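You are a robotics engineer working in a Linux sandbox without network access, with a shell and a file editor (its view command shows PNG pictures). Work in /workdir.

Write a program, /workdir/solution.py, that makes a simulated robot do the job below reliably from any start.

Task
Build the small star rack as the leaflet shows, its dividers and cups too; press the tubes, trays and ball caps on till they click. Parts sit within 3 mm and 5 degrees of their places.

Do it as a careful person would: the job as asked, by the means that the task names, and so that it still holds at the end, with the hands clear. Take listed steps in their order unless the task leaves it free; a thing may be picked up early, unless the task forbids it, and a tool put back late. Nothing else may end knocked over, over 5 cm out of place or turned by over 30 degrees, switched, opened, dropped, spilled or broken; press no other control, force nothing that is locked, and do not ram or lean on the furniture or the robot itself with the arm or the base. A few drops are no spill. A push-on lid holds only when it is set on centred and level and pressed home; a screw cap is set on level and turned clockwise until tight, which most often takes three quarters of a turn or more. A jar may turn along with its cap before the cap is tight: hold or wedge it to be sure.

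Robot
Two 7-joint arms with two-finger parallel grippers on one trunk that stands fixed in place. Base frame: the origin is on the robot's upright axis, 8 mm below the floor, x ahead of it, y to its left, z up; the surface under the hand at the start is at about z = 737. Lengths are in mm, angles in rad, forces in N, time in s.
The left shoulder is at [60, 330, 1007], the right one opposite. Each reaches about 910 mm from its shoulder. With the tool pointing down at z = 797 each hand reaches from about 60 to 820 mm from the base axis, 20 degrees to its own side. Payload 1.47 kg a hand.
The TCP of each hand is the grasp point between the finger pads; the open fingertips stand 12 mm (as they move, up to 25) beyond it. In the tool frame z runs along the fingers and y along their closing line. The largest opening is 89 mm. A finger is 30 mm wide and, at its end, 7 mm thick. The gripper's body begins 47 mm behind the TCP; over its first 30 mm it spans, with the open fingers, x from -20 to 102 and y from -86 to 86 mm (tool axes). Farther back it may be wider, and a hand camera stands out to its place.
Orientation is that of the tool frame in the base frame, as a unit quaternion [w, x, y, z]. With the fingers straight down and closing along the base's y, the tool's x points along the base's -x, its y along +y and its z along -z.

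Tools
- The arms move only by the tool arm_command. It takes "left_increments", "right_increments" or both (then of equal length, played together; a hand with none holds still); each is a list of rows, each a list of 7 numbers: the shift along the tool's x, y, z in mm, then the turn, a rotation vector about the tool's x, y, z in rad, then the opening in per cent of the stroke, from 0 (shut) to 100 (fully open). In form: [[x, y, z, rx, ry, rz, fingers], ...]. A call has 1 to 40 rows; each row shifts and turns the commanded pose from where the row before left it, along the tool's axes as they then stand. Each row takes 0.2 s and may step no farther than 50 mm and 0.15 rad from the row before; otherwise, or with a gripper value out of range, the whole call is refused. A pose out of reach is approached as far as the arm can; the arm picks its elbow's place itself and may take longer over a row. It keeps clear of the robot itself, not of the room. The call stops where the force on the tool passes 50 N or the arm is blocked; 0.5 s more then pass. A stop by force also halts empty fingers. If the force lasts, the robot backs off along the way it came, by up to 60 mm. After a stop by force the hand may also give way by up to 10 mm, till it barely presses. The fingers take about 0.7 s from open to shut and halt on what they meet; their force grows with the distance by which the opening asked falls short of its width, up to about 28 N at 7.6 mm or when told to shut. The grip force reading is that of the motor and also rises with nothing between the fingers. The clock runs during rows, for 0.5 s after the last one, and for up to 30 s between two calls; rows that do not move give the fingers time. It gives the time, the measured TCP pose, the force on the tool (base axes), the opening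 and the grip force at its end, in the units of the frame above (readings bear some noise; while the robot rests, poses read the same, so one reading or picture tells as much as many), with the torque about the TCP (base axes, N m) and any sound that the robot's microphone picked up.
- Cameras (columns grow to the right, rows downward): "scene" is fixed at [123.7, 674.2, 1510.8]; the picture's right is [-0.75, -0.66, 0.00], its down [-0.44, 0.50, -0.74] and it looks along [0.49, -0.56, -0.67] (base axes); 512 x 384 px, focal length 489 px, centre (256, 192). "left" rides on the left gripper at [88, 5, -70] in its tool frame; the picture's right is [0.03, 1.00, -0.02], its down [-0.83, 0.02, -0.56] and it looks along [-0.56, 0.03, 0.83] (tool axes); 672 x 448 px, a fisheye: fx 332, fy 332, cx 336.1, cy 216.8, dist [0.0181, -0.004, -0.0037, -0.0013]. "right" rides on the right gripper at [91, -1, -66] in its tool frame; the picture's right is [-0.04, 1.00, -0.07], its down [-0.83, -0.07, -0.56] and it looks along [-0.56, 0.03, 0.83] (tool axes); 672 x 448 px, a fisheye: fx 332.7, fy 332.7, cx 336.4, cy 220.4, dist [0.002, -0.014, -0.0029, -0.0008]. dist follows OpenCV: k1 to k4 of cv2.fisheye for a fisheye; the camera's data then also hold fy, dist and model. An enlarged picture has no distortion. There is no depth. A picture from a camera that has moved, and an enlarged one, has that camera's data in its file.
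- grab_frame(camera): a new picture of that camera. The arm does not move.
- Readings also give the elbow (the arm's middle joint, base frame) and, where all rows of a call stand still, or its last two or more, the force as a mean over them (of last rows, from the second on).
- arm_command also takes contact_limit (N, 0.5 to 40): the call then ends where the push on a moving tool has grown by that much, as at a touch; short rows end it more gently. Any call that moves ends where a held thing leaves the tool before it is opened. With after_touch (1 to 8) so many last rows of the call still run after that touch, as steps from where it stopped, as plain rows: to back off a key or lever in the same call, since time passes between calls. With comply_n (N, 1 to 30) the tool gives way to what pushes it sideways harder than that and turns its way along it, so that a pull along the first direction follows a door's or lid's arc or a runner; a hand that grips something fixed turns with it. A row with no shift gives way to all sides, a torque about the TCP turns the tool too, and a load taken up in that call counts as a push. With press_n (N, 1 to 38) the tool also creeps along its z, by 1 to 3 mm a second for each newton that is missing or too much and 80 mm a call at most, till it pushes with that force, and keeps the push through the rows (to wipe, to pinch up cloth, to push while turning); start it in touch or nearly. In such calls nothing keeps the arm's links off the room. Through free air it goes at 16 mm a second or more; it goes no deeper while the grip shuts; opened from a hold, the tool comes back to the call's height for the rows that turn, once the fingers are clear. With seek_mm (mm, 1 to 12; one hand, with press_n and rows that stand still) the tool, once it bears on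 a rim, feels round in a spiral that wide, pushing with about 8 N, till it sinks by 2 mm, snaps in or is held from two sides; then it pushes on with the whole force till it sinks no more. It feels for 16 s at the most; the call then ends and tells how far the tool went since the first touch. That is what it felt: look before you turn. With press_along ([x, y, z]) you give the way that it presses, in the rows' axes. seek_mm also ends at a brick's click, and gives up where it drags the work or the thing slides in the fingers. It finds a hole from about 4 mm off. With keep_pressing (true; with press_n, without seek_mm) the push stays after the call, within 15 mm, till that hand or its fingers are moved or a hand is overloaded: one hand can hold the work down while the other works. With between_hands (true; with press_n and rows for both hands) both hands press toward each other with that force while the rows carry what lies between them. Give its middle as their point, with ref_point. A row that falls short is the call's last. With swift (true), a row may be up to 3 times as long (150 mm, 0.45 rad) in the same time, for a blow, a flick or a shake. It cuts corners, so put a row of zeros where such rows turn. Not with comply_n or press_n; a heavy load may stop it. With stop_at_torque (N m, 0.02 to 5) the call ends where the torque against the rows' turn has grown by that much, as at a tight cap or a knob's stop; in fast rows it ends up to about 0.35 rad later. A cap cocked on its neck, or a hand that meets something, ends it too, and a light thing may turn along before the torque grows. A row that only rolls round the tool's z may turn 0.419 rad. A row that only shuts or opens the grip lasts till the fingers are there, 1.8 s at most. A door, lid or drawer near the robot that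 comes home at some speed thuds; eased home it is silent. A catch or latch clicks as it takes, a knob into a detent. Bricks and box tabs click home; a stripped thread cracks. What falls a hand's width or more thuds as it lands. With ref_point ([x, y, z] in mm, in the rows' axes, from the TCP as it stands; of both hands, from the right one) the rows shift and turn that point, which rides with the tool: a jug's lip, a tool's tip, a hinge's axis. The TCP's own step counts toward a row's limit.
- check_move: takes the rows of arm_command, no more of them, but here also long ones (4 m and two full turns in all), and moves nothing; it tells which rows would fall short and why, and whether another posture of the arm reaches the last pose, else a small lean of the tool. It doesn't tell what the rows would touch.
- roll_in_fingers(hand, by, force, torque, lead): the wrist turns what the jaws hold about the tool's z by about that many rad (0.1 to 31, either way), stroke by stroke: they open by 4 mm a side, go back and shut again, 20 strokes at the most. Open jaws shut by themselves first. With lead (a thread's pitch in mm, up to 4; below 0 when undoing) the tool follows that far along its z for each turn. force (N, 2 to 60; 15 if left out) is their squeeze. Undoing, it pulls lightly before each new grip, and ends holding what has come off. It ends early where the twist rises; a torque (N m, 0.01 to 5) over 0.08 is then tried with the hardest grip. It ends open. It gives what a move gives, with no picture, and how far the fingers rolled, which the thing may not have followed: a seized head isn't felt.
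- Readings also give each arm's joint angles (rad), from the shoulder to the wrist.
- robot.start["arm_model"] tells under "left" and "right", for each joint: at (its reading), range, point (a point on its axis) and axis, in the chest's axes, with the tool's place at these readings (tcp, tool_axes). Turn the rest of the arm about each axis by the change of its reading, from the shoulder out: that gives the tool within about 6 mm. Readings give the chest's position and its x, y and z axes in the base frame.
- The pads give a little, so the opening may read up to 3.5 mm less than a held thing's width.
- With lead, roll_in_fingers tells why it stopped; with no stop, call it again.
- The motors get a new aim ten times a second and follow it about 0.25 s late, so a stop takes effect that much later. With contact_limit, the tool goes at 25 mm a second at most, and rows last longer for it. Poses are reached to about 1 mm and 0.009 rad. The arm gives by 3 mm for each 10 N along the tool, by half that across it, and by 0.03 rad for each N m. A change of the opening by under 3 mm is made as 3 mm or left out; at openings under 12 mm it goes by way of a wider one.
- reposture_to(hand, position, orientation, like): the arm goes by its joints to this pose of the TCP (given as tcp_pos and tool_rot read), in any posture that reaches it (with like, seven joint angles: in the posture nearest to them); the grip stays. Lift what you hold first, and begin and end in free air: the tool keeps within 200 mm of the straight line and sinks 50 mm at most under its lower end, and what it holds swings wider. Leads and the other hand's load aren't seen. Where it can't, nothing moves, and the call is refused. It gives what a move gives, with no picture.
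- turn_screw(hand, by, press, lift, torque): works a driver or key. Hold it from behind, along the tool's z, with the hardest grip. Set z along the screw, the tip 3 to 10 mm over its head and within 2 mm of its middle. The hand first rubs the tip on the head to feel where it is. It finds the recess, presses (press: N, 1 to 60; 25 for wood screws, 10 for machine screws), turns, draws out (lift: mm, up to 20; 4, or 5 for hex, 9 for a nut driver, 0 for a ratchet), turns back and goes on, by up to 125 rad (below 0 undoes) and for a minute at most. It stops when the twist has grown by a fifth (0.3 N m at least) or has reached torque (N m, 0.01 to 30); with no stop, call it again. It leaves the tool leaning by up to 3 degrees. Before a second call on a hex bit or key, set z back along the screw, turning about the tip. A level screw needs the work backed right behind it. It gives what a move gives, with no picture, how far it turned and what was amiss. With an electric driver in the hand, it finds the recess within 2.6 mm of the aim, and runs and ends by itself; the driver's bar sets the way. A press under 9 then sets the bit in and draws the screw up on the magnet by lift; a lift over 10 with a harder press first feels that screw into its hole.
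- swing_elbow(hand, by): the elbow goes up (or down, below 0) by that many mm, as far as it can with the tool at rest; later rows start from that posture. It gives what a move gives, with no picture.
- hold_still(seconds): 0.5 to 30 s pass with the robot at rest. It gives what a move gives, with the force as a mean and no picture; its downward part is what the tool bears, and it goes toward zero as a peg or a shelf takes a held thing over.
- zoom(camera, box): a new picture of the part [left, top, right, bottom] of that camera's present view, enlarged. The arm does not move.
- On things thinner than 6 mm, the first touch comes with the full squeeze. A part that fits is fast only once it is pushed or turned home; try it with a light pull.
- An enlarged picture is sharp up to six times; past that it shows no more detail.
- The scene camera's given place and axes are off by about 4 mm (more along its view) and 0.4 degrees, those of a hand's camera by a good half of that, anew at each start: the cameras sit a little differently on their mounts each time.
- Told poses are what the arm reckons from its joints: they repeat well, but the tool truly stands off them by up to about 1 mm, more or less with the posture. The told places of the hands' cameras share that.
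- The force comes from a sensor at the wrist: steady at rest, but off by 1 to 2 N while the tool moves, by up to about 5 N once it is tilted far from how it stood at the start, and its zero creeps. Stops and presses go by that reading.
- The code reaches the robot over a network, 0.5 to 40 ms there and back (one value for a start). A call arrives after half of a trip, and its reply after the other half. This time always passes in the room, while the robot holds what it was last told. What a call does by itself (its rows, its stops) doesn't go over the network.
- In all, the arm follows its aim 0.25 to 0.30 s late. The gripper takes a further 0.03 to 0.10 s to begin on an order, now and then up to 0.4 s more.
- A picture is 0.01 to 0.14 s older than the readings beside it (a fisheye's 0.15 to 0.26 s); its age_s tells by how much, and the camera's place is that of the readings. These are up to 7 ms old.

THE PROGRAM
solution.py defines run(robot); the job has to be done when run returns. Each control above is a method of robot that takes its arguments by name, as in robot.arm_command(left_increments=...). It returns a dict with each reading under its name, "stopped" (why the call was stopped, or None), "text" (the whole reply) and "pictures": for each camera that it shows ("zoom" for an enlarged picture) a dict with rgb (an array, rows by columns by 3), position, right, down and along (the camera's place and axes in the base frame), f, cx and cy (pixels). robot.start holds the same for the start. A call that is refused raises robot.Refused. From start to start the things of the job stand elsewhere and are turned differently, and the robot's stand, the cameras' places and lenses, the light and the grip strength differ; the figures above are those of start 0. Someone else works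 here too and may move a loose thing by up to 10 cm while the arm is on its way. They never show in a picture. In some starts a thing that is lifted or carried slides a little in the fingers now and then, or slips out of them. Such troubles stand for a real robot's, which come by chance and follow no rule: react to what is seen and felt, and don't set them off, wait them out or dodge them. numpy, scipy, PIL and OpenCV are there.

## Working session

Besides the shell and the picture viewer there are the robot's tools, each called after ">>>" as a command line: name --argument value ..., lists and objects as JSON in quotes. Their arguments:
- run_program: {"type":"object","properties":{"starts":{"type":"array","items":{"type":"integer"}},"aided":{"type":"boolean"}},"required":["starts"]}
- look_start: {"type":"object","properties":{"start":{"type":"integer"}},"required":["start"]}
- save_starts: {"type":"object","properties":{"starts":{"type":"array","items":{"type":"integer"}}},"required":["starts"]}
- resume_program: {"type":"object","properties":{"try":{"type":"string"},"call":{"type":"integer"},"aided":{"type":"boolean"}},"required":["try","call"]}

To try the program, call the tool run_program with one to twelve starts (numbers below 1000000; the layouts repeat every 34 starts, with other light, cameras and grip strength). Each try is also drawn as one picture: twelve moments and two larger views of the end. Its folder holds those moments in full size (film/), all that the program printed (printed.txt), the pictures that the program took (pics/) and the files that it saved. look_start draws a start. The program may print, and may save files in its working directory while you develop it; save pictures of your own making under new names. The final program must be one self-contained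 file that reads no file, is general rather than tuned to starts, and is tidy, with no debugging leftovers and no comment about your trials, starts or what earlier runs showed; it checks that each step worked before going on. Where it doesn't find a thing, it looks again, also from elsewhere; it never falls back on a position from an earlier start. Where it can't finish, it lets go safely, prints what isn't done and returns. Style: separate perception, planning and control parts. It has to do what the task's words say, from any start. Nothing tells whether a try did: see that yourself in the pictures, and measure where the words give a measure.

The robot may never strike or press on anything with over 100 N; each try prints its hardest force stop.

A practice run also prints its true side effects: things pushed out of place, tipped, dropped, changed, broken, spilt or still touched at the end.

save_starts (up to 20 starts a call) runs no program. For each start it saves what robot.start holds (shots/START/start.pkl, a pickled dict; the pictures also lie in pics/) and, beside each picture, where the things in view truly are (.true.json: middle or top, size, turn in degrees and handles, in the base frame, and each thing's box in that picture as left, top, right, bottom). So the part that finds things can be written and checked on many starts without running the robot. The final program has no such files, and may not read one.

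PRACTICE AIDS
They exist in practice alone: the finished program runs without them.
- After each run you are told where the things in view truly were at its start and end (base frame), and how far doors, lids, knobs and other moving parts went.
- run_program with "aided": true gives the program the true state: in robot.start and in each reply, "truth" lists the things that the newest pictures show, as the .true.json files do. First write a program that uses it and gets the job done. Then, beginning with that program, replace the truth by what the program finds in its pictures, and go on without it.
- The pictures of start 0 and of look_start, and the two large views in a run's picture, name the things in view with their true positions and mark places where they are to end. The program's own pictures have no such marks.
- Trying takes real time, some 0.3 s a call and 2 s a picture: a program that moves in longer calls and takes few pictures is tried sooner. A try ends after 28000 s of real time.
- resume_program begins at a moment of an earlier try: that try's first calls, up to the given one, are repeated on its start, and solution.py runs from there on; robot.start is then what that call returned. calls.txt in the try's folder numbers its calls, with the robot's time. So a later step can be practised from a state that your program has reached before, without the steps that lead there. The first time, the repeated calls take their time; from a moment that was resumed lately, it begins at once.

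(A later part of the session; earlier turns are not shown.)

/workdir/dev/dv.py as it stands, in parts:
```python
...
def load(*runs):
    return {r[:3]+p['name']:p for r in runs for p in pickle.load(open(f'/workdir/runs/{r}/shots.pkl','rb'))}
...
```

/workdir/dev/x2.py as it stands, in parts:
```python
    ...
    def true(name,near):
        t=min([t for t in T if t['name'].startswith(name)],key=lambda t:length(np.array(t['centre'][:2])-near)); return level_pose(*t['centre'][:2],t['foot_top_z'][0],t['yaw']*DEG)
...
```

```bash
cd /workdir; cat src/30_fitting.py dev/xlib2.py dev/x2.py dev/dv.py
```

```text
# ======================================================================================
# PERCEPTION: pictures, and the fitting of a shape's edges to them
# ======================================================================================

class View:
    """One picture with its camera; blockers are shapes in the base frame that may hide things in it."""

    def __init__(self, picture, correction=None):
        self.rgb = np.asarray(picture["rgb"])
        axes = np.stack([picture["right"], picture["down"], picture["along"]], 1)
        self.told = pose(picture["position"], Rotation.from_matrix(axes).as_matrix())
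        self.camera = self.told if correction is None else self.told @ correction
        self.focal = np.array([picture["f"], picture.get("fy", picture["f"])], float)
        self.centre = np.array([picture["cx"], picture["cy"]], float) - 0.5
        self.lens = np.array(picture["dist"], float) if picture.get("model") == "fisheye" else None
        self.size = np.array(self.rgb.shape[1::-1])
        self.blockers = Shape()
        self.tones = cv2.GaussianBlur(np.sqrt(self.rgb.astype(np.float32) + 8), (0, 0), 0.7)
        self._field = None

    @property
    def eye(self):
        return self.camera[:3, 3]

    def _stretch(self, angle):
        square = angle * angle
        return 1 + square * (self.lens[0] + square * (self.lens[1] + square * (self.lens[2] + square * self.lens[3])))

    def project(self, points):
        local = (points - self.eye) @ self.camera[:3, :3]
        if self.lens is None:
            return local[..., :2] / np.maximum(local[..., 2:], 1e-3) * self.focal + self.centre
        radius = np.maximum(length(local[..., :2]), 1e-9)
        angle = np.arctan2(radius, local[..., 2])
        scale = angle * self._stretch(np.minimum(angle, 1.2)) / radius
        return local[..., :2] * scale[..., None] * self.focal + self.centre

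    def rays(self, pixels):
        flat = (np.asarray(pixels, float) - self.centre) / self.focal
        depth = np.ones(flat.shape[:-1])
        if self.lens is not None:
            angle = radius = np.maximum(length(flat), 1e-9)
            for _ in range(4):
                angle = radius / self._stretch(angle)
            depth = radius / np.tan(angle)
        return unit(np.concatenate([flat, depth[..., None]], -1)) @ self.camera[:3, :3].T

    def holds(self, pixels, margin=2):
        inside = ((pixels >= margin) & (pixels <= self.size - 1 - margin)).all(-1)
        if self.lens is not None:
            inside &= length((pixels - self.centre) / self.focal) < 1.0
        return inside

    def shows(self, points):
        """Whether each point is in the picture and not behind a blocker."""
        return self.holds(self.project(points)) & ~self.blockers.hides(points, self.eye, 1.0)

    def scale(self, point):
        """Pixels per mm at a point."""
        return float(self.focal[0] / max(length(point - self.eye), 1.0))

    def slopes(self, points):
        """How the pixel of each point moves with the point: points by 2 by 3."""
        return np.stack([self.project(points + 0.05 * a) - self.project(points - 0.05 * a) for a in (X, Y, Z)], -1) * 10

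    def field(self):
        """Edge direction at each pixel as a complex number of twice the angle, saturating at length 1."""
        if self._field is None:
            across, down = (cv2.Sobel(self.tones, cv2.CV_32F, 1 - k, k, scale=0.125) for k in (0, 1))
            xx, yy, xy = (across * across).sum(-1), (down * down).sum(-1), (across * down).sum(-1)
            self._field = np.stack([xx - yy, 2 * xy], -1) / (xx + yy + 0.25 ** 2)[..., None]
        return self._field


def sample(image, pixels, mode=cv2.INTER_LINEAR):
    """Image values at an array of pixels of any shape."""
    flat = np.ascontiguousarray(pixels, np.float32).reshape(-1, 2)
    padded = np.zeros((len(flat) // 1024 + 1, 1024, 2), np.float32)
    padded.reshape(-1, 2)[:len(flat)] = flat
    values = cv2.remap(image, padded, None, mode, borderMode=cv2.BORDER_REPLICATE)
    return values.reshape(-1, *image.shape[2:])[:len(flat)].reshape(pixels.shape[:-1] + image.shape[2:])


def visible_edges(shape, at, view, most):
    """Up to so many edge points of a shape that a view shows, with their tangents, in the shape's frame."""
    eye = apply(inverse(at), view.eye)
    points, tangents = shape.outline(eye)
    facing = length(np.cross(unit(points - eye), tangents)) > 0.3
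    chosen = np.flatnonzero(view.holds(view.project(apply(at, points)), 5) & facing)
    chosen = np.random.default_rng(0).permutation(chosen)[:2 * most]
    chosen = chosen[~shape.hides(points[chosen], eye)]
    chosen = chosen[~view.blockers.hides(apply(at, points[chosen]), view.eye, 1.0)][:most]
    return points[chosen], tangents[chosen]


def edge_geometry(view, points, tangents):
    """Pixels of edge points, their normals in the picture, and the points' slopes."""
    slopes = view.slopes(points)
    along = unit((slopes @ tangents[..., None])[..., 0])
    return view.project(points), along[:, ::-1] * (1, -1), slopes


def find_edges(view, pixels, normals, reach):
    """Offset along each normal to the likeliest edge within reach (px), and how clear that edge is (0 to 1)."""
    offsets = np.arange(-math.ceil(2 * reach) - 2, math.ceil(2 * reach) + 3) * 0.5
    line = pixels[:, None] + offsets[:, None] * normals[:, None]
    aside = (normals[:, ::-1] * (1, -1))[:, None]
    profile = sum(sample(view.tones, line + k * aside, cv2.INTER_CUBIC) for k in (-1, 0, 1)) / 3
    strength = length(profile[:, 2:] - profile[:, :-2])
    before, middle, after = strength[:, :-2], strength[:, 1:-1], strength[:, 2:]
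    offsets = offsets[2:-2]
    merit = np.sqrt(middle) * np.exp(-(offsets / reach) ** 2) * ((middle >= before) & (middle > after))
    rows, best = np.arange(len(pixels)), merit.argmax(1)
    before, middle, after = before[rows, best], middle[rows, best], after[rows, best]
    fine = 0.25 * (before - after) / np.minimum(before - 2 * middle + after, -1e-6)
    clear = middle ** 2 / (middle ** 2 + 0.25 ** 2) * (merit[rows, best] > 0)
    return offsets[best] + np.clip(fine, -0.25, 0.25), clear


class Freedom:
    """The ways a pose may be wrong: shifts along and turns about the axes of a frame, with their likely sizes."""

    def __init__(self, frame, shifts, turns):
        self.frame = frame
        self.sizes = np.maximum(np.r_[shifts, np.multiply(turns, DEG)], 1e-6)

    def motion(self, change):
        return self.frame @ pose(change[:3], turn(change[3:])) @ inverse(self.frame)

    def slopes(self, points):
        """How points move with each of the six changes: points by 3 by 6."""
        axes = self.frame[:3, :3]
        turns = np.stack([np.cross(axis, points - self.frame[:3, 3]) for axis in axes.T], -1)
        return np.concatenate([np.broadcast_to(axes, turns.shape), turns], -1)


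class Fit:
    """A fitted pose; support is the share of the visible edge points that lie on an edge of the pictures."""

    def __init__(self, at, support=0.0, count=0):
        self.at, self.support, self.count = at, support, count


def search_pose(shape, at, views, frame, shifts, turns, step=1.0):
    """The best of a grid of poses around a guess; shifts (mm) and turns (degrees) give the grid's reach."""
    freedom = Freedom(frame, shifts, turns)
    seen = [(view, *visible_edges(shape, at, view, 300)) for view in views]
    seen = [(view, apply(at, points), tangents @ at[:3, :3].T) for view, points, tangents in seen if len(points) > 5]
    if not seen:
        return at
    levers = np.sqrt(np.mean(np.sum(freedom.slopes(np.vstack([s[1] for s in seen])) ** 2, 1), 0))
    reaches = np.r_[shifts, np.multiply(turns, DEG)]
    changes = grid(*[steps(reach, step / max(lever, 1e-3)) for reach, lever in zip(reaches, levers)])
    score = np.zeros(len(changes))
    for view, points, tangents in seen:
        pixels, normals, slopes = edge_geometry(view, points, tangents)
        moves = (slopes @ freedom.slopes(points)).reshape(-1, 6).astype(np.float32)
        field = cv2.GaussianBlur(view.field(), (0, 0), max(0.5, 0.45 * step * view.scale(points.mean(0))))
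        wanted = np.stack([normals[:, 0] ** 2 - normals[:, 1] ** 2, 2 * normals[:, 0] * normals[:, 1]], -1).astype(np.float32)
        for first in range(0, len(changes), 4000):
            batch = changes[first:first + 4000].astype(np.float32)
            moved = (batch @ moves.T).reshape(len(batch), -1, 2) + pixels.astype(np.float32)
            score[first:first + 4000] += sample(field, moved).reshape(len(batch), -1) @ wanted.ravel()
    score *= 1 - 0.03 * np.sum((changes / freedom.sizes) ** 2, 1)
    return freedom.motion(changes[score.argmax()]) @ at


def edge_terms(view, points, tangents, reach):
    """For edge points in the base frame: offsets (px) to the picture's edges, their weights, and their slopes."""
    pixels, normals, slopes = edge_geometry(view, points, tangents)
    reach = max(1.5, reach * view.scale(points.mean(0)))
    offsets, clear = find_edges(view, pixels, normals, reach)
    return offsets, clear / (1 + (offsets / (0.4 * reach)) ** 2), (normals[:, None] @ slopes)[:, 0]


def edge_support(shape, at, views, most=500):
    """A Fit that tells how much of the shape's outline the views confirm at this pose."""
    votes = []
    for view in views:
        points, tangents = visible_edges(shape, at, view, most)
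        if len(points):
            points = apply(at, points)
            pixels, normals, _ = edge_geometry(view, points, tangents @ at[:3, :3].T)
            reach = max(1.0, 0.35 * view.scale(points.mean(0)))
            offsets, clear = find_edges(view, pixels, normals, 1.5 * reach)
            votes += list(clear * (np.abs(offsets) < reach))
    return Fit(at, float(np.mean(votes)) if votes else 0.0, len(votes))


def refine_pose(shape, at, views, freedom, prior=None, reaches=(1.5, 1.0, 0.6, 0.4), most=700):
    """Fits a shape's edges to the views, from a pose that is right to about the first reach (mm)."""
    prior = at if prior is None else prior
    offset = inverse(freedom.frame) @ at @ inverse(prior) @ freedom.frame
    change = np.r_[offset[:3, 3], turn_of(offset)]
    for reach in reaches:
        seen = [(view, *visible_edges(shape, at, view, most)) for view in views]
        for _ in range(2):
            normal = np.diag(freedom.sizes ** -2.0)
            pull = -normal @ change
            for view, points, tangents in seen:
                if len(points) > 3:
                    points = apply(at, points)
                    offsets, weights, slopes = edge_terms(view, points, tangents @ at[:3, :3].T, reach)
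                    rows = (slopes[:, None] @ freedom.slopes(points))[:, 0]
                    normal = normal + rows.T @ (rows * weights[:, None])
                    pull = pull + rows.T @ (weights * offsets)
            change = change + np.linalg.solve(normal, pull)
            at = freedom.motion(change) @ prior
    return edge_support(shape, at, views)


import pickle,time
from PIL import Image
np.set_printoptions(precision=2,suppress=True,linewidth=170)
DOWN=np.diag([-1.,1,-1])
def tool(p,yaw,pitch=0): return pose(p,turn(Z*yaw*DEG)@DOWN@turn(Y*pitch*DEG))
def qR(q): return Rotation.from_quat([q[1],q[2],q[3],q[0]]).as_matrix()
class H:
    def __init__(s,robot,side):
        s.r=robot; s.side=side; s.take(robot.start); s.aim=s.at; s.pct=100; s.n=0
        v=View(robot.start['pictures'][side]); s.told=inverse(s.at)@v.told; s.mount=s.told
    def calibrate(s):
        v=View(s.r.start['pictures'][s.side]); v.camera=s.told; sh=finger_shape(s.opening)
        a=search_pose(sh,np.eye(4),[v],s.told,(5,5,11),(0,0,0),0.6); f=refine_pose(sh,a,[v],Freedom(s.told,[2,2,4],[.15]*3),np.eye(4),reaches=(.8,.6,.4))
        s.mount=inverse(f.at)@s.told; print('cal',s.mount[:3,3]-s.told[:3,3],f.support)
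    def take(s,r):
        s.reply=r; s.at=pose(r[s.side+'_tcp_pos'],qR(r[s.side+'_tool_rot'])); s.opening=r[s.side+'_opening']; s.force=np.array(r[s.side+'_wrist_force'])
    def play(s,poses,tag='',**kw):
        rows=[];a=s.aim
        for p in poses: d=inverse(a)@p; rows.append([float(x) for x in np.r_[d[:3,3],turn_of(d),s.pct]]); a=p
        r=s.r.arm_command(**{s.side+'_increments':rows},**kw); s.take(r); s.aim=a
        e=s.at[:3,3]-a[:3,3]
        if r['stopped'] or length(e)>2.5 or 'press_n' in kw: s.aim=s.at
        extra=[l for l in r['text'].split('\n') if not l.startswith(('left_','right_','chest','t:','left joints','right joints'))]
        if tag: print(tag,'t',r['t'],'at',s.at[:3,3],'err',e,turn_of(s.at@inverse(a))/DEG,'F',s.force,'op',s.opening,r[s.side+'_gripper_force'],r['stopped'],extra,[k for k in r if k not in s.r.start])
        return r
    def go(s,T,step=40,tag='',still=0,**kw):
        d,a=gap_between(s.aim,T); n=max(1,math.ceil(d/step),math.ceil(a/.14)); ps=[between(s.aim,T,(k+1)/n) for k in range(n)]+[T]*still
        for i in range(0,len(ps),40): r=s.play(ps[i:i+40],tag,**kw)
        return r
    def by(s,d,**kw): return s.go(shifted(s.aim,d),**kw)
    def grip(s,mm,tag='grip'): s.pct=mm/STROKE*100; return s.play([s.aim],tag)
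    def look(s,target=None,rad=60):
        if target is None: p=s.r.grab_frame(camera=s.side)['pictures'][s.side]
        else:
            v=View(s.r.start['pictures'][s.side]); v.camera=s.at@s.mount; u=v.project(np.array(target,float)); w=rad*v.scale(np.array(target))
            p=s.r.zoom(camera=s.side,box=[int(max(0,u[0]-w)),int(max(0,u[1]-w)),int(min(672,u[0]+w)),int(min(448,u[1]+w))])['pictures']['zoom']
        v=View(p,inverse(s.told)@s.mount); v.tool=v.told@inverse(s.told); v.blockers=Shape().add(hand_shape(s.opening,s.mount),v.tool); return v
def show(view,items,name):
    im=view.rgb.copy()
    for sh,at in items:
        p,t=visible_edges(sh,at,view,1500)
        for q in np.round(view.project(apply(at,p))).astype(int): im[q[1],q[0]]=(0,255,255)
    Image.fromarray(im).save(name+'.png')
def locate(h,kind,at,flip=False,reach=4,zoom=None,name=None):
    v=h.look(*( (apply(at,(0,0,25)),zoom) if zoom else ())); sh=SHAPES[kind]; fits=[]
    for fl in (0,1) if flip else (0,):
        a=at@level_pose(0,0,0,fl*np.pi); a=search_pose(sh,a,[v],a,(reach,reach,2),(0,0,0 if kind in('tube','cap') else 2))
        fits.append(refine_pose(sh,a,[v],Freedom(a,[3,3,1],[.5,.5,2] if kind=='tray' else [.01,.01,2])))
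    f=max(fits,key=lambda f:f.support); print('  ',kind,f.at[:3,3],turn_of(f.at)/DEG,round(f.support,2),f.count)
    if name: show(v,[(sh,f.at)],name)
    return f.at
def inhand(h,kind,G,v):
    sh=SHAPES[kind]; at=v.tool@G; fr=v.tool@pose((0,0,15))
    a=search_pose(sh,at,[v],fr,(3,0,3),(0,3,0),0.7); f=refine_pose(sh,a,[v],Freedom(fr,[2,.3,2],[1,2,1]),at,reaches=(1,.6,.4))
    D=inverse(fr)@f.at@inverse(at)@fr; print('   in hand',kind,D[:3,3],turn_of(D)/DEG,round(f.support,2),f.count); return inverse(v.tool)@f.at
def run(robot):
    L=H(robot,'left'); R=H(robot,'right'); L.calibrate(); R.calibrate()
    T=robot.start['truth']
    def true(name,near):
        t=min([t for t in T if t['name'].startswith(name)],key=lambda t:length(np.array(t['centre'][:2])-near)); return level_pose(*t['centre'][:2],t['foot_top_z'][0],t['yaw']*DEG)
    print(robot.check_move(left_increments=[[0,0,10,0,0,0,100],[-400,0,0,0,0,0,100]]))
    R.go(tool((400,-450,1050),0))
    rng=np.random.default_rng(0)
    L.go(tool((520,0,950),0)); E=[]
    for k in range(24):
        L.by(rng.normal(size=3)*[1,1,0]+[0,0,4*(-1)**k],still=k//8); E.append(np.r_[L.at[:3,3]-L.aim[:3,3],turn_of(L.at@inverse(L.aim))/DEG])
    print(np.array(E).T)
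    rack=locate(L,'tray',true('pink',(0,0)),True)
    # divider
    D=true('purple div',(446,55)); L.grip(16); L.go(tool(D[:3,3]+[0,0,130],91)); D=locate(L,'divider',D,name='d0')
    yaw=yaw_of(D)/DEG+180
    L.go(tool(D[:3,3]+[0,0,130],yaw)); D=locate(L,'divider',D,name='d1')
    L.go(tool(D[:3,3]+[0,0,75],yaw)); L.go(tool(D[:3,3]+[0,0,49],yaw),step=10,tag='down'); G=inverse(L.at)@D; L.grip(0); L.by(Z*80,tag='lift')
    v=L.look(); G=inhand(L,'divider',G,v); show(v,[(SHAPES['divider'],v.tool@G)],'d2')
    if math.sin(yaw_of(rack))<0: side=level_pose(0,0,0,0)
    else: side=level_pose(0,0,0,np.pi)
    goal=lambda:rack@pose((40,0,16))@level_pose(0,0,0,0)
    g=min([rack@level_pose(40,0,16,a) for a in (0,np.pi)],key=lambda g:abs(wrap(yaw_of(g@inverse(G)@pose(axes=DOWN))-np.pi/2)))
    rel=inverse(rack)@g
    L.go(shifted(g@inverse(G),Z*75),still=1); v=L.look(); G=inhand(L,'divider',G,v); rack=locate(L,'tray',rack,reach=2); g=rack@rel; show(v,[(SHAPES['divider'],v.tool@G),(SHAPES['tray'],rack)],'d3')
    L.go(shifted(g@inverse(G),Z*36),step=15,tag='over'); L.go(shifted(g@inverse(G),-Z*2),step=5,contact_limit=5,tag='insert'); print('   depth left',(L.at@G)[2,3]-g[2,3])
    L.grip(16); L.by(Z*60); v=L.look(); show(v,[(SHAPES['divider'],g)],'d4'); locate(L,'divider',g); print(g[:3,3])
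    # tubes
    for k,(near,post) in enumerate([((484,195),0),((467,297),3)]):
        B=true('white',near); L.grip(28); L.by(Z*40); L.go(tool(B[:3,3]+[0,0,140],45),still=1); B=locate(L,'tube',B,zoom=50,name='t%d0'%k)
        L.go(tool(B[:3,3]+[0,0,100],45)); L.go(tool(B[:3,3]+[0,0,70],45),step=10,tag='down'); G=inverse(L.at)@B; L.grip(0); L.by(Z*100,tag='lift')
        posts=sorted([apply(rack,(*p,RIM)) for p in POSTS],key=lambda p:-p[1])[:2]; p=posts[k]
        L.go(tool(p+[0,0,70+30],0),still=1); v=L.look(); vz=L.look(p+[0,0,45],55); G=inhand(L,'tube',G,v); G=inhand(L,'tube',G,vz); rel=apply(inverse(rack),p); rack=locate(L,'tray',rack,reach=2); p=apply(rack,rel)
        show(vz,[(SHAPES['tube'],v.tool@G),(SHAPES['tray'],rack)],'t%d1'%k)
        cur=L.at@G; g=pose(p,swing(cur[:3,2],Z)@cur[:3,:3]); Tg=g@inverse(G)
        L.go(shifted(Tg,Z*15),step=10,tag='over'); L.go(shifted(Tg,-Z*3),step=3,contact_limit=4,tag='insert'); print('   depth left',(L.at@G)[2,3]-g[2,3])
        if k==0:
            for j in range(10): L.by(-Z*1.5,tag='push',still=2); print('   depth left',(L.at@G)[2,3]-g[2,3])
        else:
            for f in (10,20,30,38): L.play([L.aim]*6,tag='press%d'%f,press_n=f); print('   depth left',(L.at@G)[2,3]-g[2,3])
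        v=L.look(p+[0,0,35],55); show(v,[(SHAPES['tube'],g)],'t%d2'%k); inhand(L,'tube',G,v)
        L.grip(28); L.by(Z*40,tag='off'); locate(L,'tube',g,zoom=50,name='t%d3'%k); print(g[:3,3])
"""dev helper: loads src parts into one namespace"""
import glob,pickle,json,sys,time,os
for _f in sorted(glob.glob('/workdir/src/*.py')): exec(compile(open(_f).read(),_f,'exec'))
np.set_printoptions(precision=2,suppress=True,linewidth=170)
def load(*runs):
    return {r[:3]+p['name']:p for r in runs for p in pickle.load(open(f'/workdir/runs/{r}/shots.pkl','rb'))}
def save(f,ims,cols=None):
    cols=cols or len(ims); h=max(i.shape[0] for i in ims); w=max(i.shape[1] for i in ims)
    M=np.zeros((h*((len(ims)+cols-1)//cols),w*cols,3),np.uint8)
    for k,i in enumerate(ims): M[k//cols*h:k//cols*h+i.shape[0],k%cols*w:k%cols*w+i.shape[1]]=i if i.ndim==3 else i[...,None]
    cv2.imwrite(f if f[0]=='/' else '/workdir/tmp/'+f,M[...,::-1])
def overlay(view,items,s=1,crop=None,most=1500):
    im=cv2.resize(view.rgb,None,fx=s,fy=s,interpolation=cv2.INTER_CUBIC); allp=[]
    for k,(sh,at) in enumerate(items):
        p,t=visible_edges(sh,at,view,most)
        if len(p)==0: continue
        u=(view.project(apply(at,p))+0.5)*s-0.5; allp.append(u)
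        for q in np.round(u).astype(int): im[q[1],q[0]]=[(0,255,255),(255,255,255),(0,255,0)][0]
    if crop and allp:
        u=np.vstack(allp); lo=np.maximum(u.min(0)-crop,0).astype(int); hi=(u.max(0)+crop).astype(int); im=im[lo[1]:hi[1],lo[0]:hi[0]]
    return im
def fitdims(make,P,free,obs,iters=8,reaches=None,percam=(0.3,0.03),handeye=True,posesig=None,verbose=True):
    """obs: list of dict(at=pose, views=[View]); fits the dims, the poses, a common hand-eye change and small per-view changes"""
    P=dict(P); reaches=reaches or [2,1.5,1,1,0.7,0.5,0.4,0.4,0.3,0.3]
    views=[v for o in obs for v in o['views']]; nv=len(views); nd=len(free); no=len(obs); n=nd+6*no+6+6*nv
    HE=np.zeros(6); PV=np.zeros((nv,6)); base=[v.camera.copy() for v in views]; P0=dict(P)
    for reach in reaches:
        N=np.zeros((n,n)); g=np.zeros(n); res=[]; j=0
        for io,o in enumerate(obs):
            at=o['at']; mk=o.get('make',make); sh=mk(P); alt=[mk({**P,k:P[k]+1e-4}) for k in free]
            for v in o['views']:
                eye=apply(inverse(at),v.eye); p,t=sh.outline(eye)
                ok=v.holds(v.project(apply(at,p)),6)&(length(np.cross(unit(p-eye),t))>0.3); idx=np.flatnonzero(ok); idx=idx[~sh.hides(p[idx],eye)]; idx=idx[~v.blockers.hides(apply(at,p[idx]),v.eye,1.0)]
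                if len(idx)>5:
                    W=apply(at,p[idx]); off,w,sl=edge_terms(v,W,t[idx]@at[:3,:3].T,reach)
                    J=np.zeros((len(idx),n))
                    for k,a in enumerate(alt):
                        q=a.outline(eye)[0]
                        if len(q)==len(p): J[:,k]=(sl*((q[idx]-p[idx])@at[:3,:3].T)).sum(1)*1e4
                    J[:,nd+6*io:nd+6*io+6]=(sl[:,None]@Freedom(at,[1]*3,[1]*3).slopes(W))[:,0]
                    c=-(sl[:,None]@Freedom(v.camera,[1]*3,[1]*3).slopes(W))[:,0]
                    J[:,nd+6*no:nd+6*no+6]=c; J[:,nd+6*no+6+6*j:nd+6*no+12+6*j]=c
                    w=w*0.2; N+=J.T@(J*w[:,None]); g+=J.T@(w*off); res.append(np.sqrt((w*off**2).sum()/w.sum()))
                j+=1
        sig=np.r_[[3]*nd,np.tile(posesig if posesig is not None else [5,5,5,.05,.05,.1],no),([2]*3+[.005]*3) if handeye else [1e-4]*3+[1e-6]*3,np.tile([percam[0]]*3+[percam[1]*DEG]*3,nv)]
        cur=np.r_[[P[k]-P0[k] for k in free],np.zeros(6*no),HE,PV.ravel()]
        N+=np.diag(sig**-2.); g-=cur/sig**2; d=np.linalg.solve(N,g)
        for k,name in enumerate(free): P[name]+=d[k]
        for io,o in enumerate(obs): e=d[nd+6*io:nd+6*io+6]; o['at']=o['at']@pose(e[:3],turn(e[3:]))
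        HE+=d[nd+6*no:nd+6*no+6]; PV+=d[nd+6*no+6:].reshape(-1,6)
        for v,b,e in zip(views,base,PV): v.camera=b@pose(HE[:3]+e[:3],turn(HE[3:]+e[3:]))
    sd=np.sqrt(np.diag(np.linalg.inv(N)))
    if verbose:
        print('rms',np.round(res,2)); print(' '.join('%s=%.2f(%.2f)'%(k,P[k],s) for k,s in zip(free,sd)))
        print('handeye',HE[:3],HE[3:]/DEG,'perview rms',np.sqrt((PV[:,:3]**2).mean(0)),np.sqrt((PV[:,3:]**2).mean(0))/DEG)
        for o in obs: print('pose',o['at'][:3,3],turn_of(o['at'])/DEG)
    return P,pose(HE[:3],turn(HE[3:])),PV
```

```bash
cd /workdir; ls runs/008_start0 runs/008_start0/pics | head -80; tail -12 runs/008_start0/calls.txt | cut -c1-600; ls runs/008_start0/pics/*.json | tail -3 | xargs -n1 sh -c 'echo $0; cat $0 | cut -c1-600; echo'
```

```text
runs/008_start0:
calls.txt
d0.png
d1.png
d2.png
d3.png
d4.png
film
film.png
pics
printed.txt
solution.py
t00.png
t01.png
t02.png
t03.png
t10.png
t11.png
t12.png
t13.png

runs/008_start0/pics:
000_left.json
000_left.png
000_right.json
000_right.png
000_scene.json
000_scene.png
032_left.json
032_left.png
036_left.json
036_left.png
039_left.json
039_left.png
044_left.json
044_left.png
047_left.json
047_left.png
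048_left.json
048_left.png
054_left.json
054_left.png
055_left.json
055_left.png
059_zoom.json
059_zoom.png
067_left.json
067_left.png
068_zoom.json
068_zoom.png
069_left.json
069_left.png
084_zoom.json
084_zoom.png
088_zoom.json
088_zoom.png
093_zoom.json
093_zoom.png
100_left.json
100_left.png
101_zoom.json
101_zoom.png
102_left.json
102_left.png
111_zoom.json
111_zoom.png
114_zoom.json
114_zoom.png
86 89.0 s zoom
87 89.0 s grab_frame
88 90.4 s arm_command
89 92.2 s arm_command
90 94.0 s arm_command
91 95.8 s arm_command
92 97.5 s arm_command
93 99.3 s arm_command
94 99.3 s zoom
95 101.4 s arm_command
96 102.4 s arm_command
97 102.4 s zoom
runs/008_start0/pics/102_left.json
{"position": [470.8, 67.7, 962.8], "right": [-0.0315, 0.9993, 0.0172], "down": [0.8294, 0.0166, 0.5584], "along": [0.5577, 0.0319, -0.8294], "f": 332.0, "cx": 336.1, "cy": 216.8, "fy": 332.0, "dist": [0.0181, -0.004, -0.0037, -0.0013], "model": "fisheye", "age_s": 0.206}

runs/008_start0/pics/111_zoom.json
{"position": [475.0, 66.4, 912.0], "right": [-0.0338, 0.9993, 0.0162], "down": [0.8147, 0.0181, 0.5796], "along": [0.5789, 0.0328, -0.8148], "f": 567.3, "cx": 383.7, "cy": 201.9, "age_s": 0.215}

runs/008_start0/pics/114_zoom.json
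{"position": [470.6, 67.0, 930.1], "right": [-0.0341, 0.9991, 0.0243], "down": [0.8264, 0.0145, 0.5629], "along": [0.5621, 0.0392, -0.8262], "f": 852.7, "cx": 399.8, "cy": 265.4, "age_s": 0.2}
```

View /workdir/runs/008_start0/t00.png

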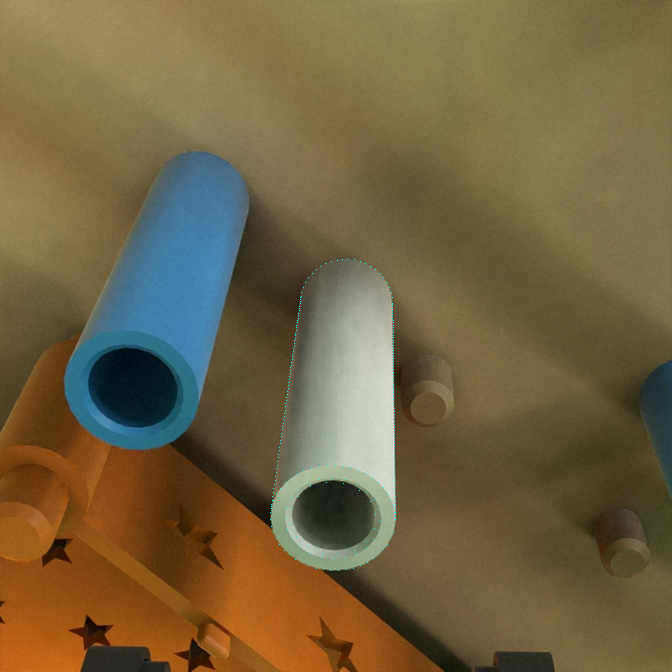

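```bash
cd /workdir; cat mont.py; ls shots/3 shots/3/pics; ls runs/007_start12 runs/007_start12/pics runs/007_start5 runs/002_start1 runs/002_start1/pics| head -150; cat runs/007_start5/solution.py | tail -40
```

```text
import sys
from PIL import Image
def mont(files,out,cols=2,scale=1.0):
    ims=[Image.open(f).convert('RGB') for f in files]
    ims=[i.resize((int(i.width*scale),int(i.height*scale)),Image.LANCZOS) if scale!=1 else i for i in ims]
    w=max(i.width for i in ims);h=max(i.height for i in ims)
    rows=(len(ims)+cols-1)//cols
    M=Image.new('RGB',(w*cols,h*rows))
    for k,i in enumerate(ims): M.paste(i,((k%cols)*w,(k//cols)*h))
    M.save(out)
if __name__=='__main__':
    mont(sys.argv[4:],sys.argv[1],int(sys.argv[2]),float(sys.argv[3]))
shots/3:
pics
start.pkl

shots/3/pics:
000_left.json
000_left.png
000_left.true.json
000_right.json
000_right.png
000_right.true.json
000_scene.json
000_scene.png
000_scene.true.json
runs/002_start1:
pics

runs/002_start1/pics:
000_left.json
000_left.png
000_right.json
000_right.png
000_scene.json
000_scene.png

runs/007_start12:
calls.txt
film
film.png
leftfish100.png
leftfish25.png
leftfish60.png
leftown100.png
leftown25.png
leftown60.png
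lefttray0.png
lefttray1.png
lefttray2.png
lefttray3.png
lefttray4.png
lefttray5.png
lefttray6.png
lefttray7.png
lefttray8.png
leftztray0.png
leftztray1.png
pics
printed.txt
rightfish100.png
rightfish25.png
rightfish60.png
rightown100.png
rightown25.png
rightown60.png
righttray0.png
righttray1.png
righttray2.png
righttray3.png
righttray4.png
righttray5.png
righttray6.png
righttray7.png
righttray8.png
rightztray0.png
rightztray1.png
shots.pkl
solution.py

runs/007_start12/pics:
000_left.json
000_left.png
000_right.json
000_right.png
000_scene.json
000_scene.png
006_zoom.json
006_zoom.png
007_left.json
007_left.png
010_zoom.json
010_zoom.png
011_left.json
011_left.png
014_zoom.json
014_zoom.png
015_left.json
015_left.png
019_zoom.json
019_zoom.png
020_left.json
020_left.png
023_left.json
023_left.png
024_zoom.json
024_zoom.png
028_left.json
028_left.png
029_zoom.json
029_zoom.png
032_left.json
032_left.png
036_left.json
036_left.png
039_left.json
039_left.png
043_left.json
043_left.png
046_left.json
046_left.png
050_left.json
050_left.png
054_left.json
054_left.png
060_zoom.json
060_zoom.png
061_right.json
061_right.png
064_zoom.json
064_zoom.png
065_right.json
065_right.png
069_zoom.json
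069_zoom.png
070_right.json
070_right.png
073_zoom.json
073_zoom.png
074_right.json
074_right.png
078_right.json
078_right.png
079_zoom.json
079_zoom.png
082_right.json
082_right.png
083_zoom.json
083_zoom.png
087_right.json
087_right.png
090_right.json
090_right.png
094_right.json
094_right.png
097_right.json
097_right.png
101_right.json
101_right.png
105_right.json
105_right.png
109_right.json
109_right.png

runs/007_start5:
calls.txt
film
film.png
leftfish100.png
leftfish25.png
leftfish60.png
leftown100.png
leftown25.png
leftown60.png
lefttray0.png
lefttray1.png
    def go(s,h,p,R,step=40,astep=0.14,v=True,**kw):
        rows=s.rows(h,p,R,step,astep)
        for i in range(0,len(rows),40): r=s.cmd(h,rows[i:i+40],**kw)
        p1,R1=s.pose(h)
        if v: print('go',h,np.round(p,1),'err',np.round(p1-p,1),np.round(np.degrees(Rot.from_matrix(R1@R.T).as_rotvec()),2),r['stopped'],'t',r['t'],np.round(r[h+'_joint angles'],2),'F',r[h+'_wrist_force'],list(r.get('pictures',{})))
        return r
    def grip(s,h,pct):
        s.open[h]=pct; r=s.cmd(h,[[0,0,0,0,0,0,pct]]); print('grip',pct,r[h+'_opening'],r[h+'_gripper_force'],r['t']); return r
    def keep(s,name,h,r,key):
        p=dict(r['pictures'][key]); p['name']=name; p['hand']=h; p['tcp'],p['R']=s.pose(h) if h!='scene' else (None,None); p['truth']=r.get('truth'); p['opening']=s.last.get(h+'_opening')
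        s.shots.append(p); Image.fromarray(p['rgb']).save(name+'.png'); return p
    def grab(s,h,name): return s.keep(name,h,s.r.grab_frame(camera=h),h)
    def zoom(s,h,box,name): return s.keep(name,h,s.r.zoom(camera=h,box=[int(round(b)) for b in box]),'zoom')
    def save(s): pickle.dump(s.shots,open('shots.pkl','wb'))
    def cam(s,h):
        st=s.r.start; P=st['pictures'][h]; p0,R0=np.array(st[h+'_tcp_pos']),qR(st[h+'_tool_rot'])
        C=np.stack([P['right'],P['down'],P['along']],1)
        return R0.T@(P['position']-p0),R0.T@C,P
    def px(s,h,X):
        c,C,P=s.cam(h); p,R=s.pose(h); v=(R@C).T@(np.array(X)-p-R@c)
        r=np.hypot(v[0],v[1]); th=np.arctan2(r,v[2]); k=P['dist']; d=th*(1+k[0]*th**2+k[1]*th**4+k[2]*th**6+k[3]*th**8)
        return np.array([P['cx']+P['f']*d*v[0]/r,P['cy']+P['f']*d*v[1]/r]),np.linalg.norm(v)
    def zat(s,h,X,rad,name):
        u,d=s.px(h,X); w=max(332*rad/d,20)
        return s.zoom(h,[max(0,u[0]-w),max(0,u[1]-w),min(672,u[0]+w),min(448,u[1]+w)],name)
    def view(s,h,X,dist,yaw,pitch=0,**kw):
        c,C,P=s.cam(h); R=tool(yaw,pitch); cam=np.array(X)-dist*(R@C[:,2])
        return s.go(h,cam-R@c,R,**kw)
def run(robot):
    x=X(robot)
    T=[t for t in robot.start['truth'] if t['name'].startswith('pink')][0]; c=np.array(T['centre'])+[0,0,10]
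    for h,o,sg in (('left','right',1),('right','left',-1)):
        x.go(o,[400,-sg*450,1050],tool(0),v=False)
        x.go(h,c+[-60,0,200],tool(0),v=False)
        for op in (100,60,25,100):
            x.grip(h,op); x.cmd(h,[[0,0,0,0,0,0,op]]*2); x.zoom(h,[136,150,536,448],h+'own%d'%op); x.grab(h,h+'fish%d'%op)
        for k,(yaw,pitch) in enumerate([(0,0),(0,-25),(70,0),(140,0),(180,25),(210,0),(280,0),(140,10),(0,10)]):
            x.go(h,c+[-30,0,150],tool(sg*yaw,pitch),v=False); x.cmd(h,[[0,0,0,0,0,0,100]]*2); x.grab(h,h+'tray%d'%k)
            if k<2: x.zat(h,c,120,h+'ztray%d'%k)
    x.save()
```

View /workdir/start0/pics/000_scene.png

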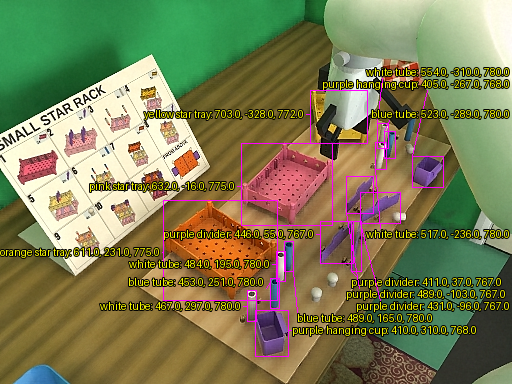

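```bash
cd /workdir; cat shots/3/pics/000_scene.true.json | head -c 1200; echo; cat > dev/plan_plot.py <<'E'
import json,glob,numpy as np,cv2
ims=[]
col={'pink':(255,150,190),'yellow':(240,220,40),'orange':(255,140,0),'white':(255,255,255),'blue':(60,140,255),'purple':(160,100,230)}
for s in range(20):
    things={}
    for f in glob.glob(f'/workdir/shots/{s}/pics/*.true.json'):
        d=json.load(open(f)); d=d if isinstance(d,list) else d.get('things',d)
        for t in d: things[(t['name'],tuple(t['centre']))]=t
    im=np.full((270,480,3),50,np.uint8); k=0.42
    P=lambda x,y:(int(240-y*k),int(270-(x-200)*k))
    for r in (650,723):
        for sy in (330,-330): cv2.circle(im,P(60,sy),int(r*k),(90,90,90),1)
    for t in things.values():
        c=t['centre'];a=np.radians(t['yaw']);sx,sy=t['size'][:2]
        R=np.array([[np.cos(a),-np.sin(a)],[np.sin(a),np.cos(a)]])
        pts=np.array([P(*(c[:2]+R@[u*sx/2,v*sy/2])) for u,v in((1,1),(-1,1),(-1,-1),(1,-1))])
        cv2.polylines(im,[pts],True,col.get(t['name'].split()[0],(0,255,0)),1)
    cv2.putText(im,str(s),(5,20),0,.6,(255,255,255)); cv2.rectangle(im,(0,0),(479,269),(0,0,0)); ims.append(im)
M=np.vstack([np.hstack(ims[i:i+4]) for i in range(0,20,4)]); cv2.imwrite('/workdir/tmp/layouts.png',M[...,::-1])
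E
python dev/plan_plot.py
```

```text
{"time_s": 0.0, "things": [{"name": "pink star tray", "centre": [605.0, 15.0, 759.0], "size": [192.0, 136.0, 60.0], "yaw": -79.0, "tilt": 0, "foot_top_z": [729.0, 789.0], "box": [219, 148, 279, 216]}, {"name": "purple divider", "centre": [418.0, 99.0, 750.0], "size": [3.0, 116.0, 43.0], "yaw": -156.0, "tilt": 0, "foot_top_z": [729.0, 772.0], "box": [305, 204, 315, 247]}, {"name": "purple divider", "centre": [379.0, 96.0, 750.0], "size": [3.0, 116.0, 43.0], "yaw": -179.0, "tilt": 0, "foot_top_z": [729.0, 772.0], "box": [319, 207, 331, 249]}, {"name": "purple divider", "centre": [419.0, -29.0, 750.0], "size": [3.0, 116.0, 43.0], "yaw": 29.0, "tilt": 0, "foot_top_z": [729.0, 772.0], "box": [315, 171, 328, 209]}, {"name": "purple divider", "centre": [373.0, -52.0, 750.0], "size": [3.0, 116.0, 43.0], "yaw": -178.0, "tilt": 0, "foot_top_z": [729.0, 772.0], "box": [335, 169, 345, 206]}, {"name": "purple hanging cup", "centre": [381.0, 335.0, 752.0], "size": [46.0, 56.0, 46.0], "yaw": -161.0, "tilt": 0, "foot_top_z": [729.0, 775.0], "box": [288, 292, 311, 326]}, {"name": "purple hanging cup", "centre": [431.0, -333.0, 752.0], "size": [46.0, 56.0, 46.0], "yaw": -5.0, "tilt": 0, "foot_top_z"
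```

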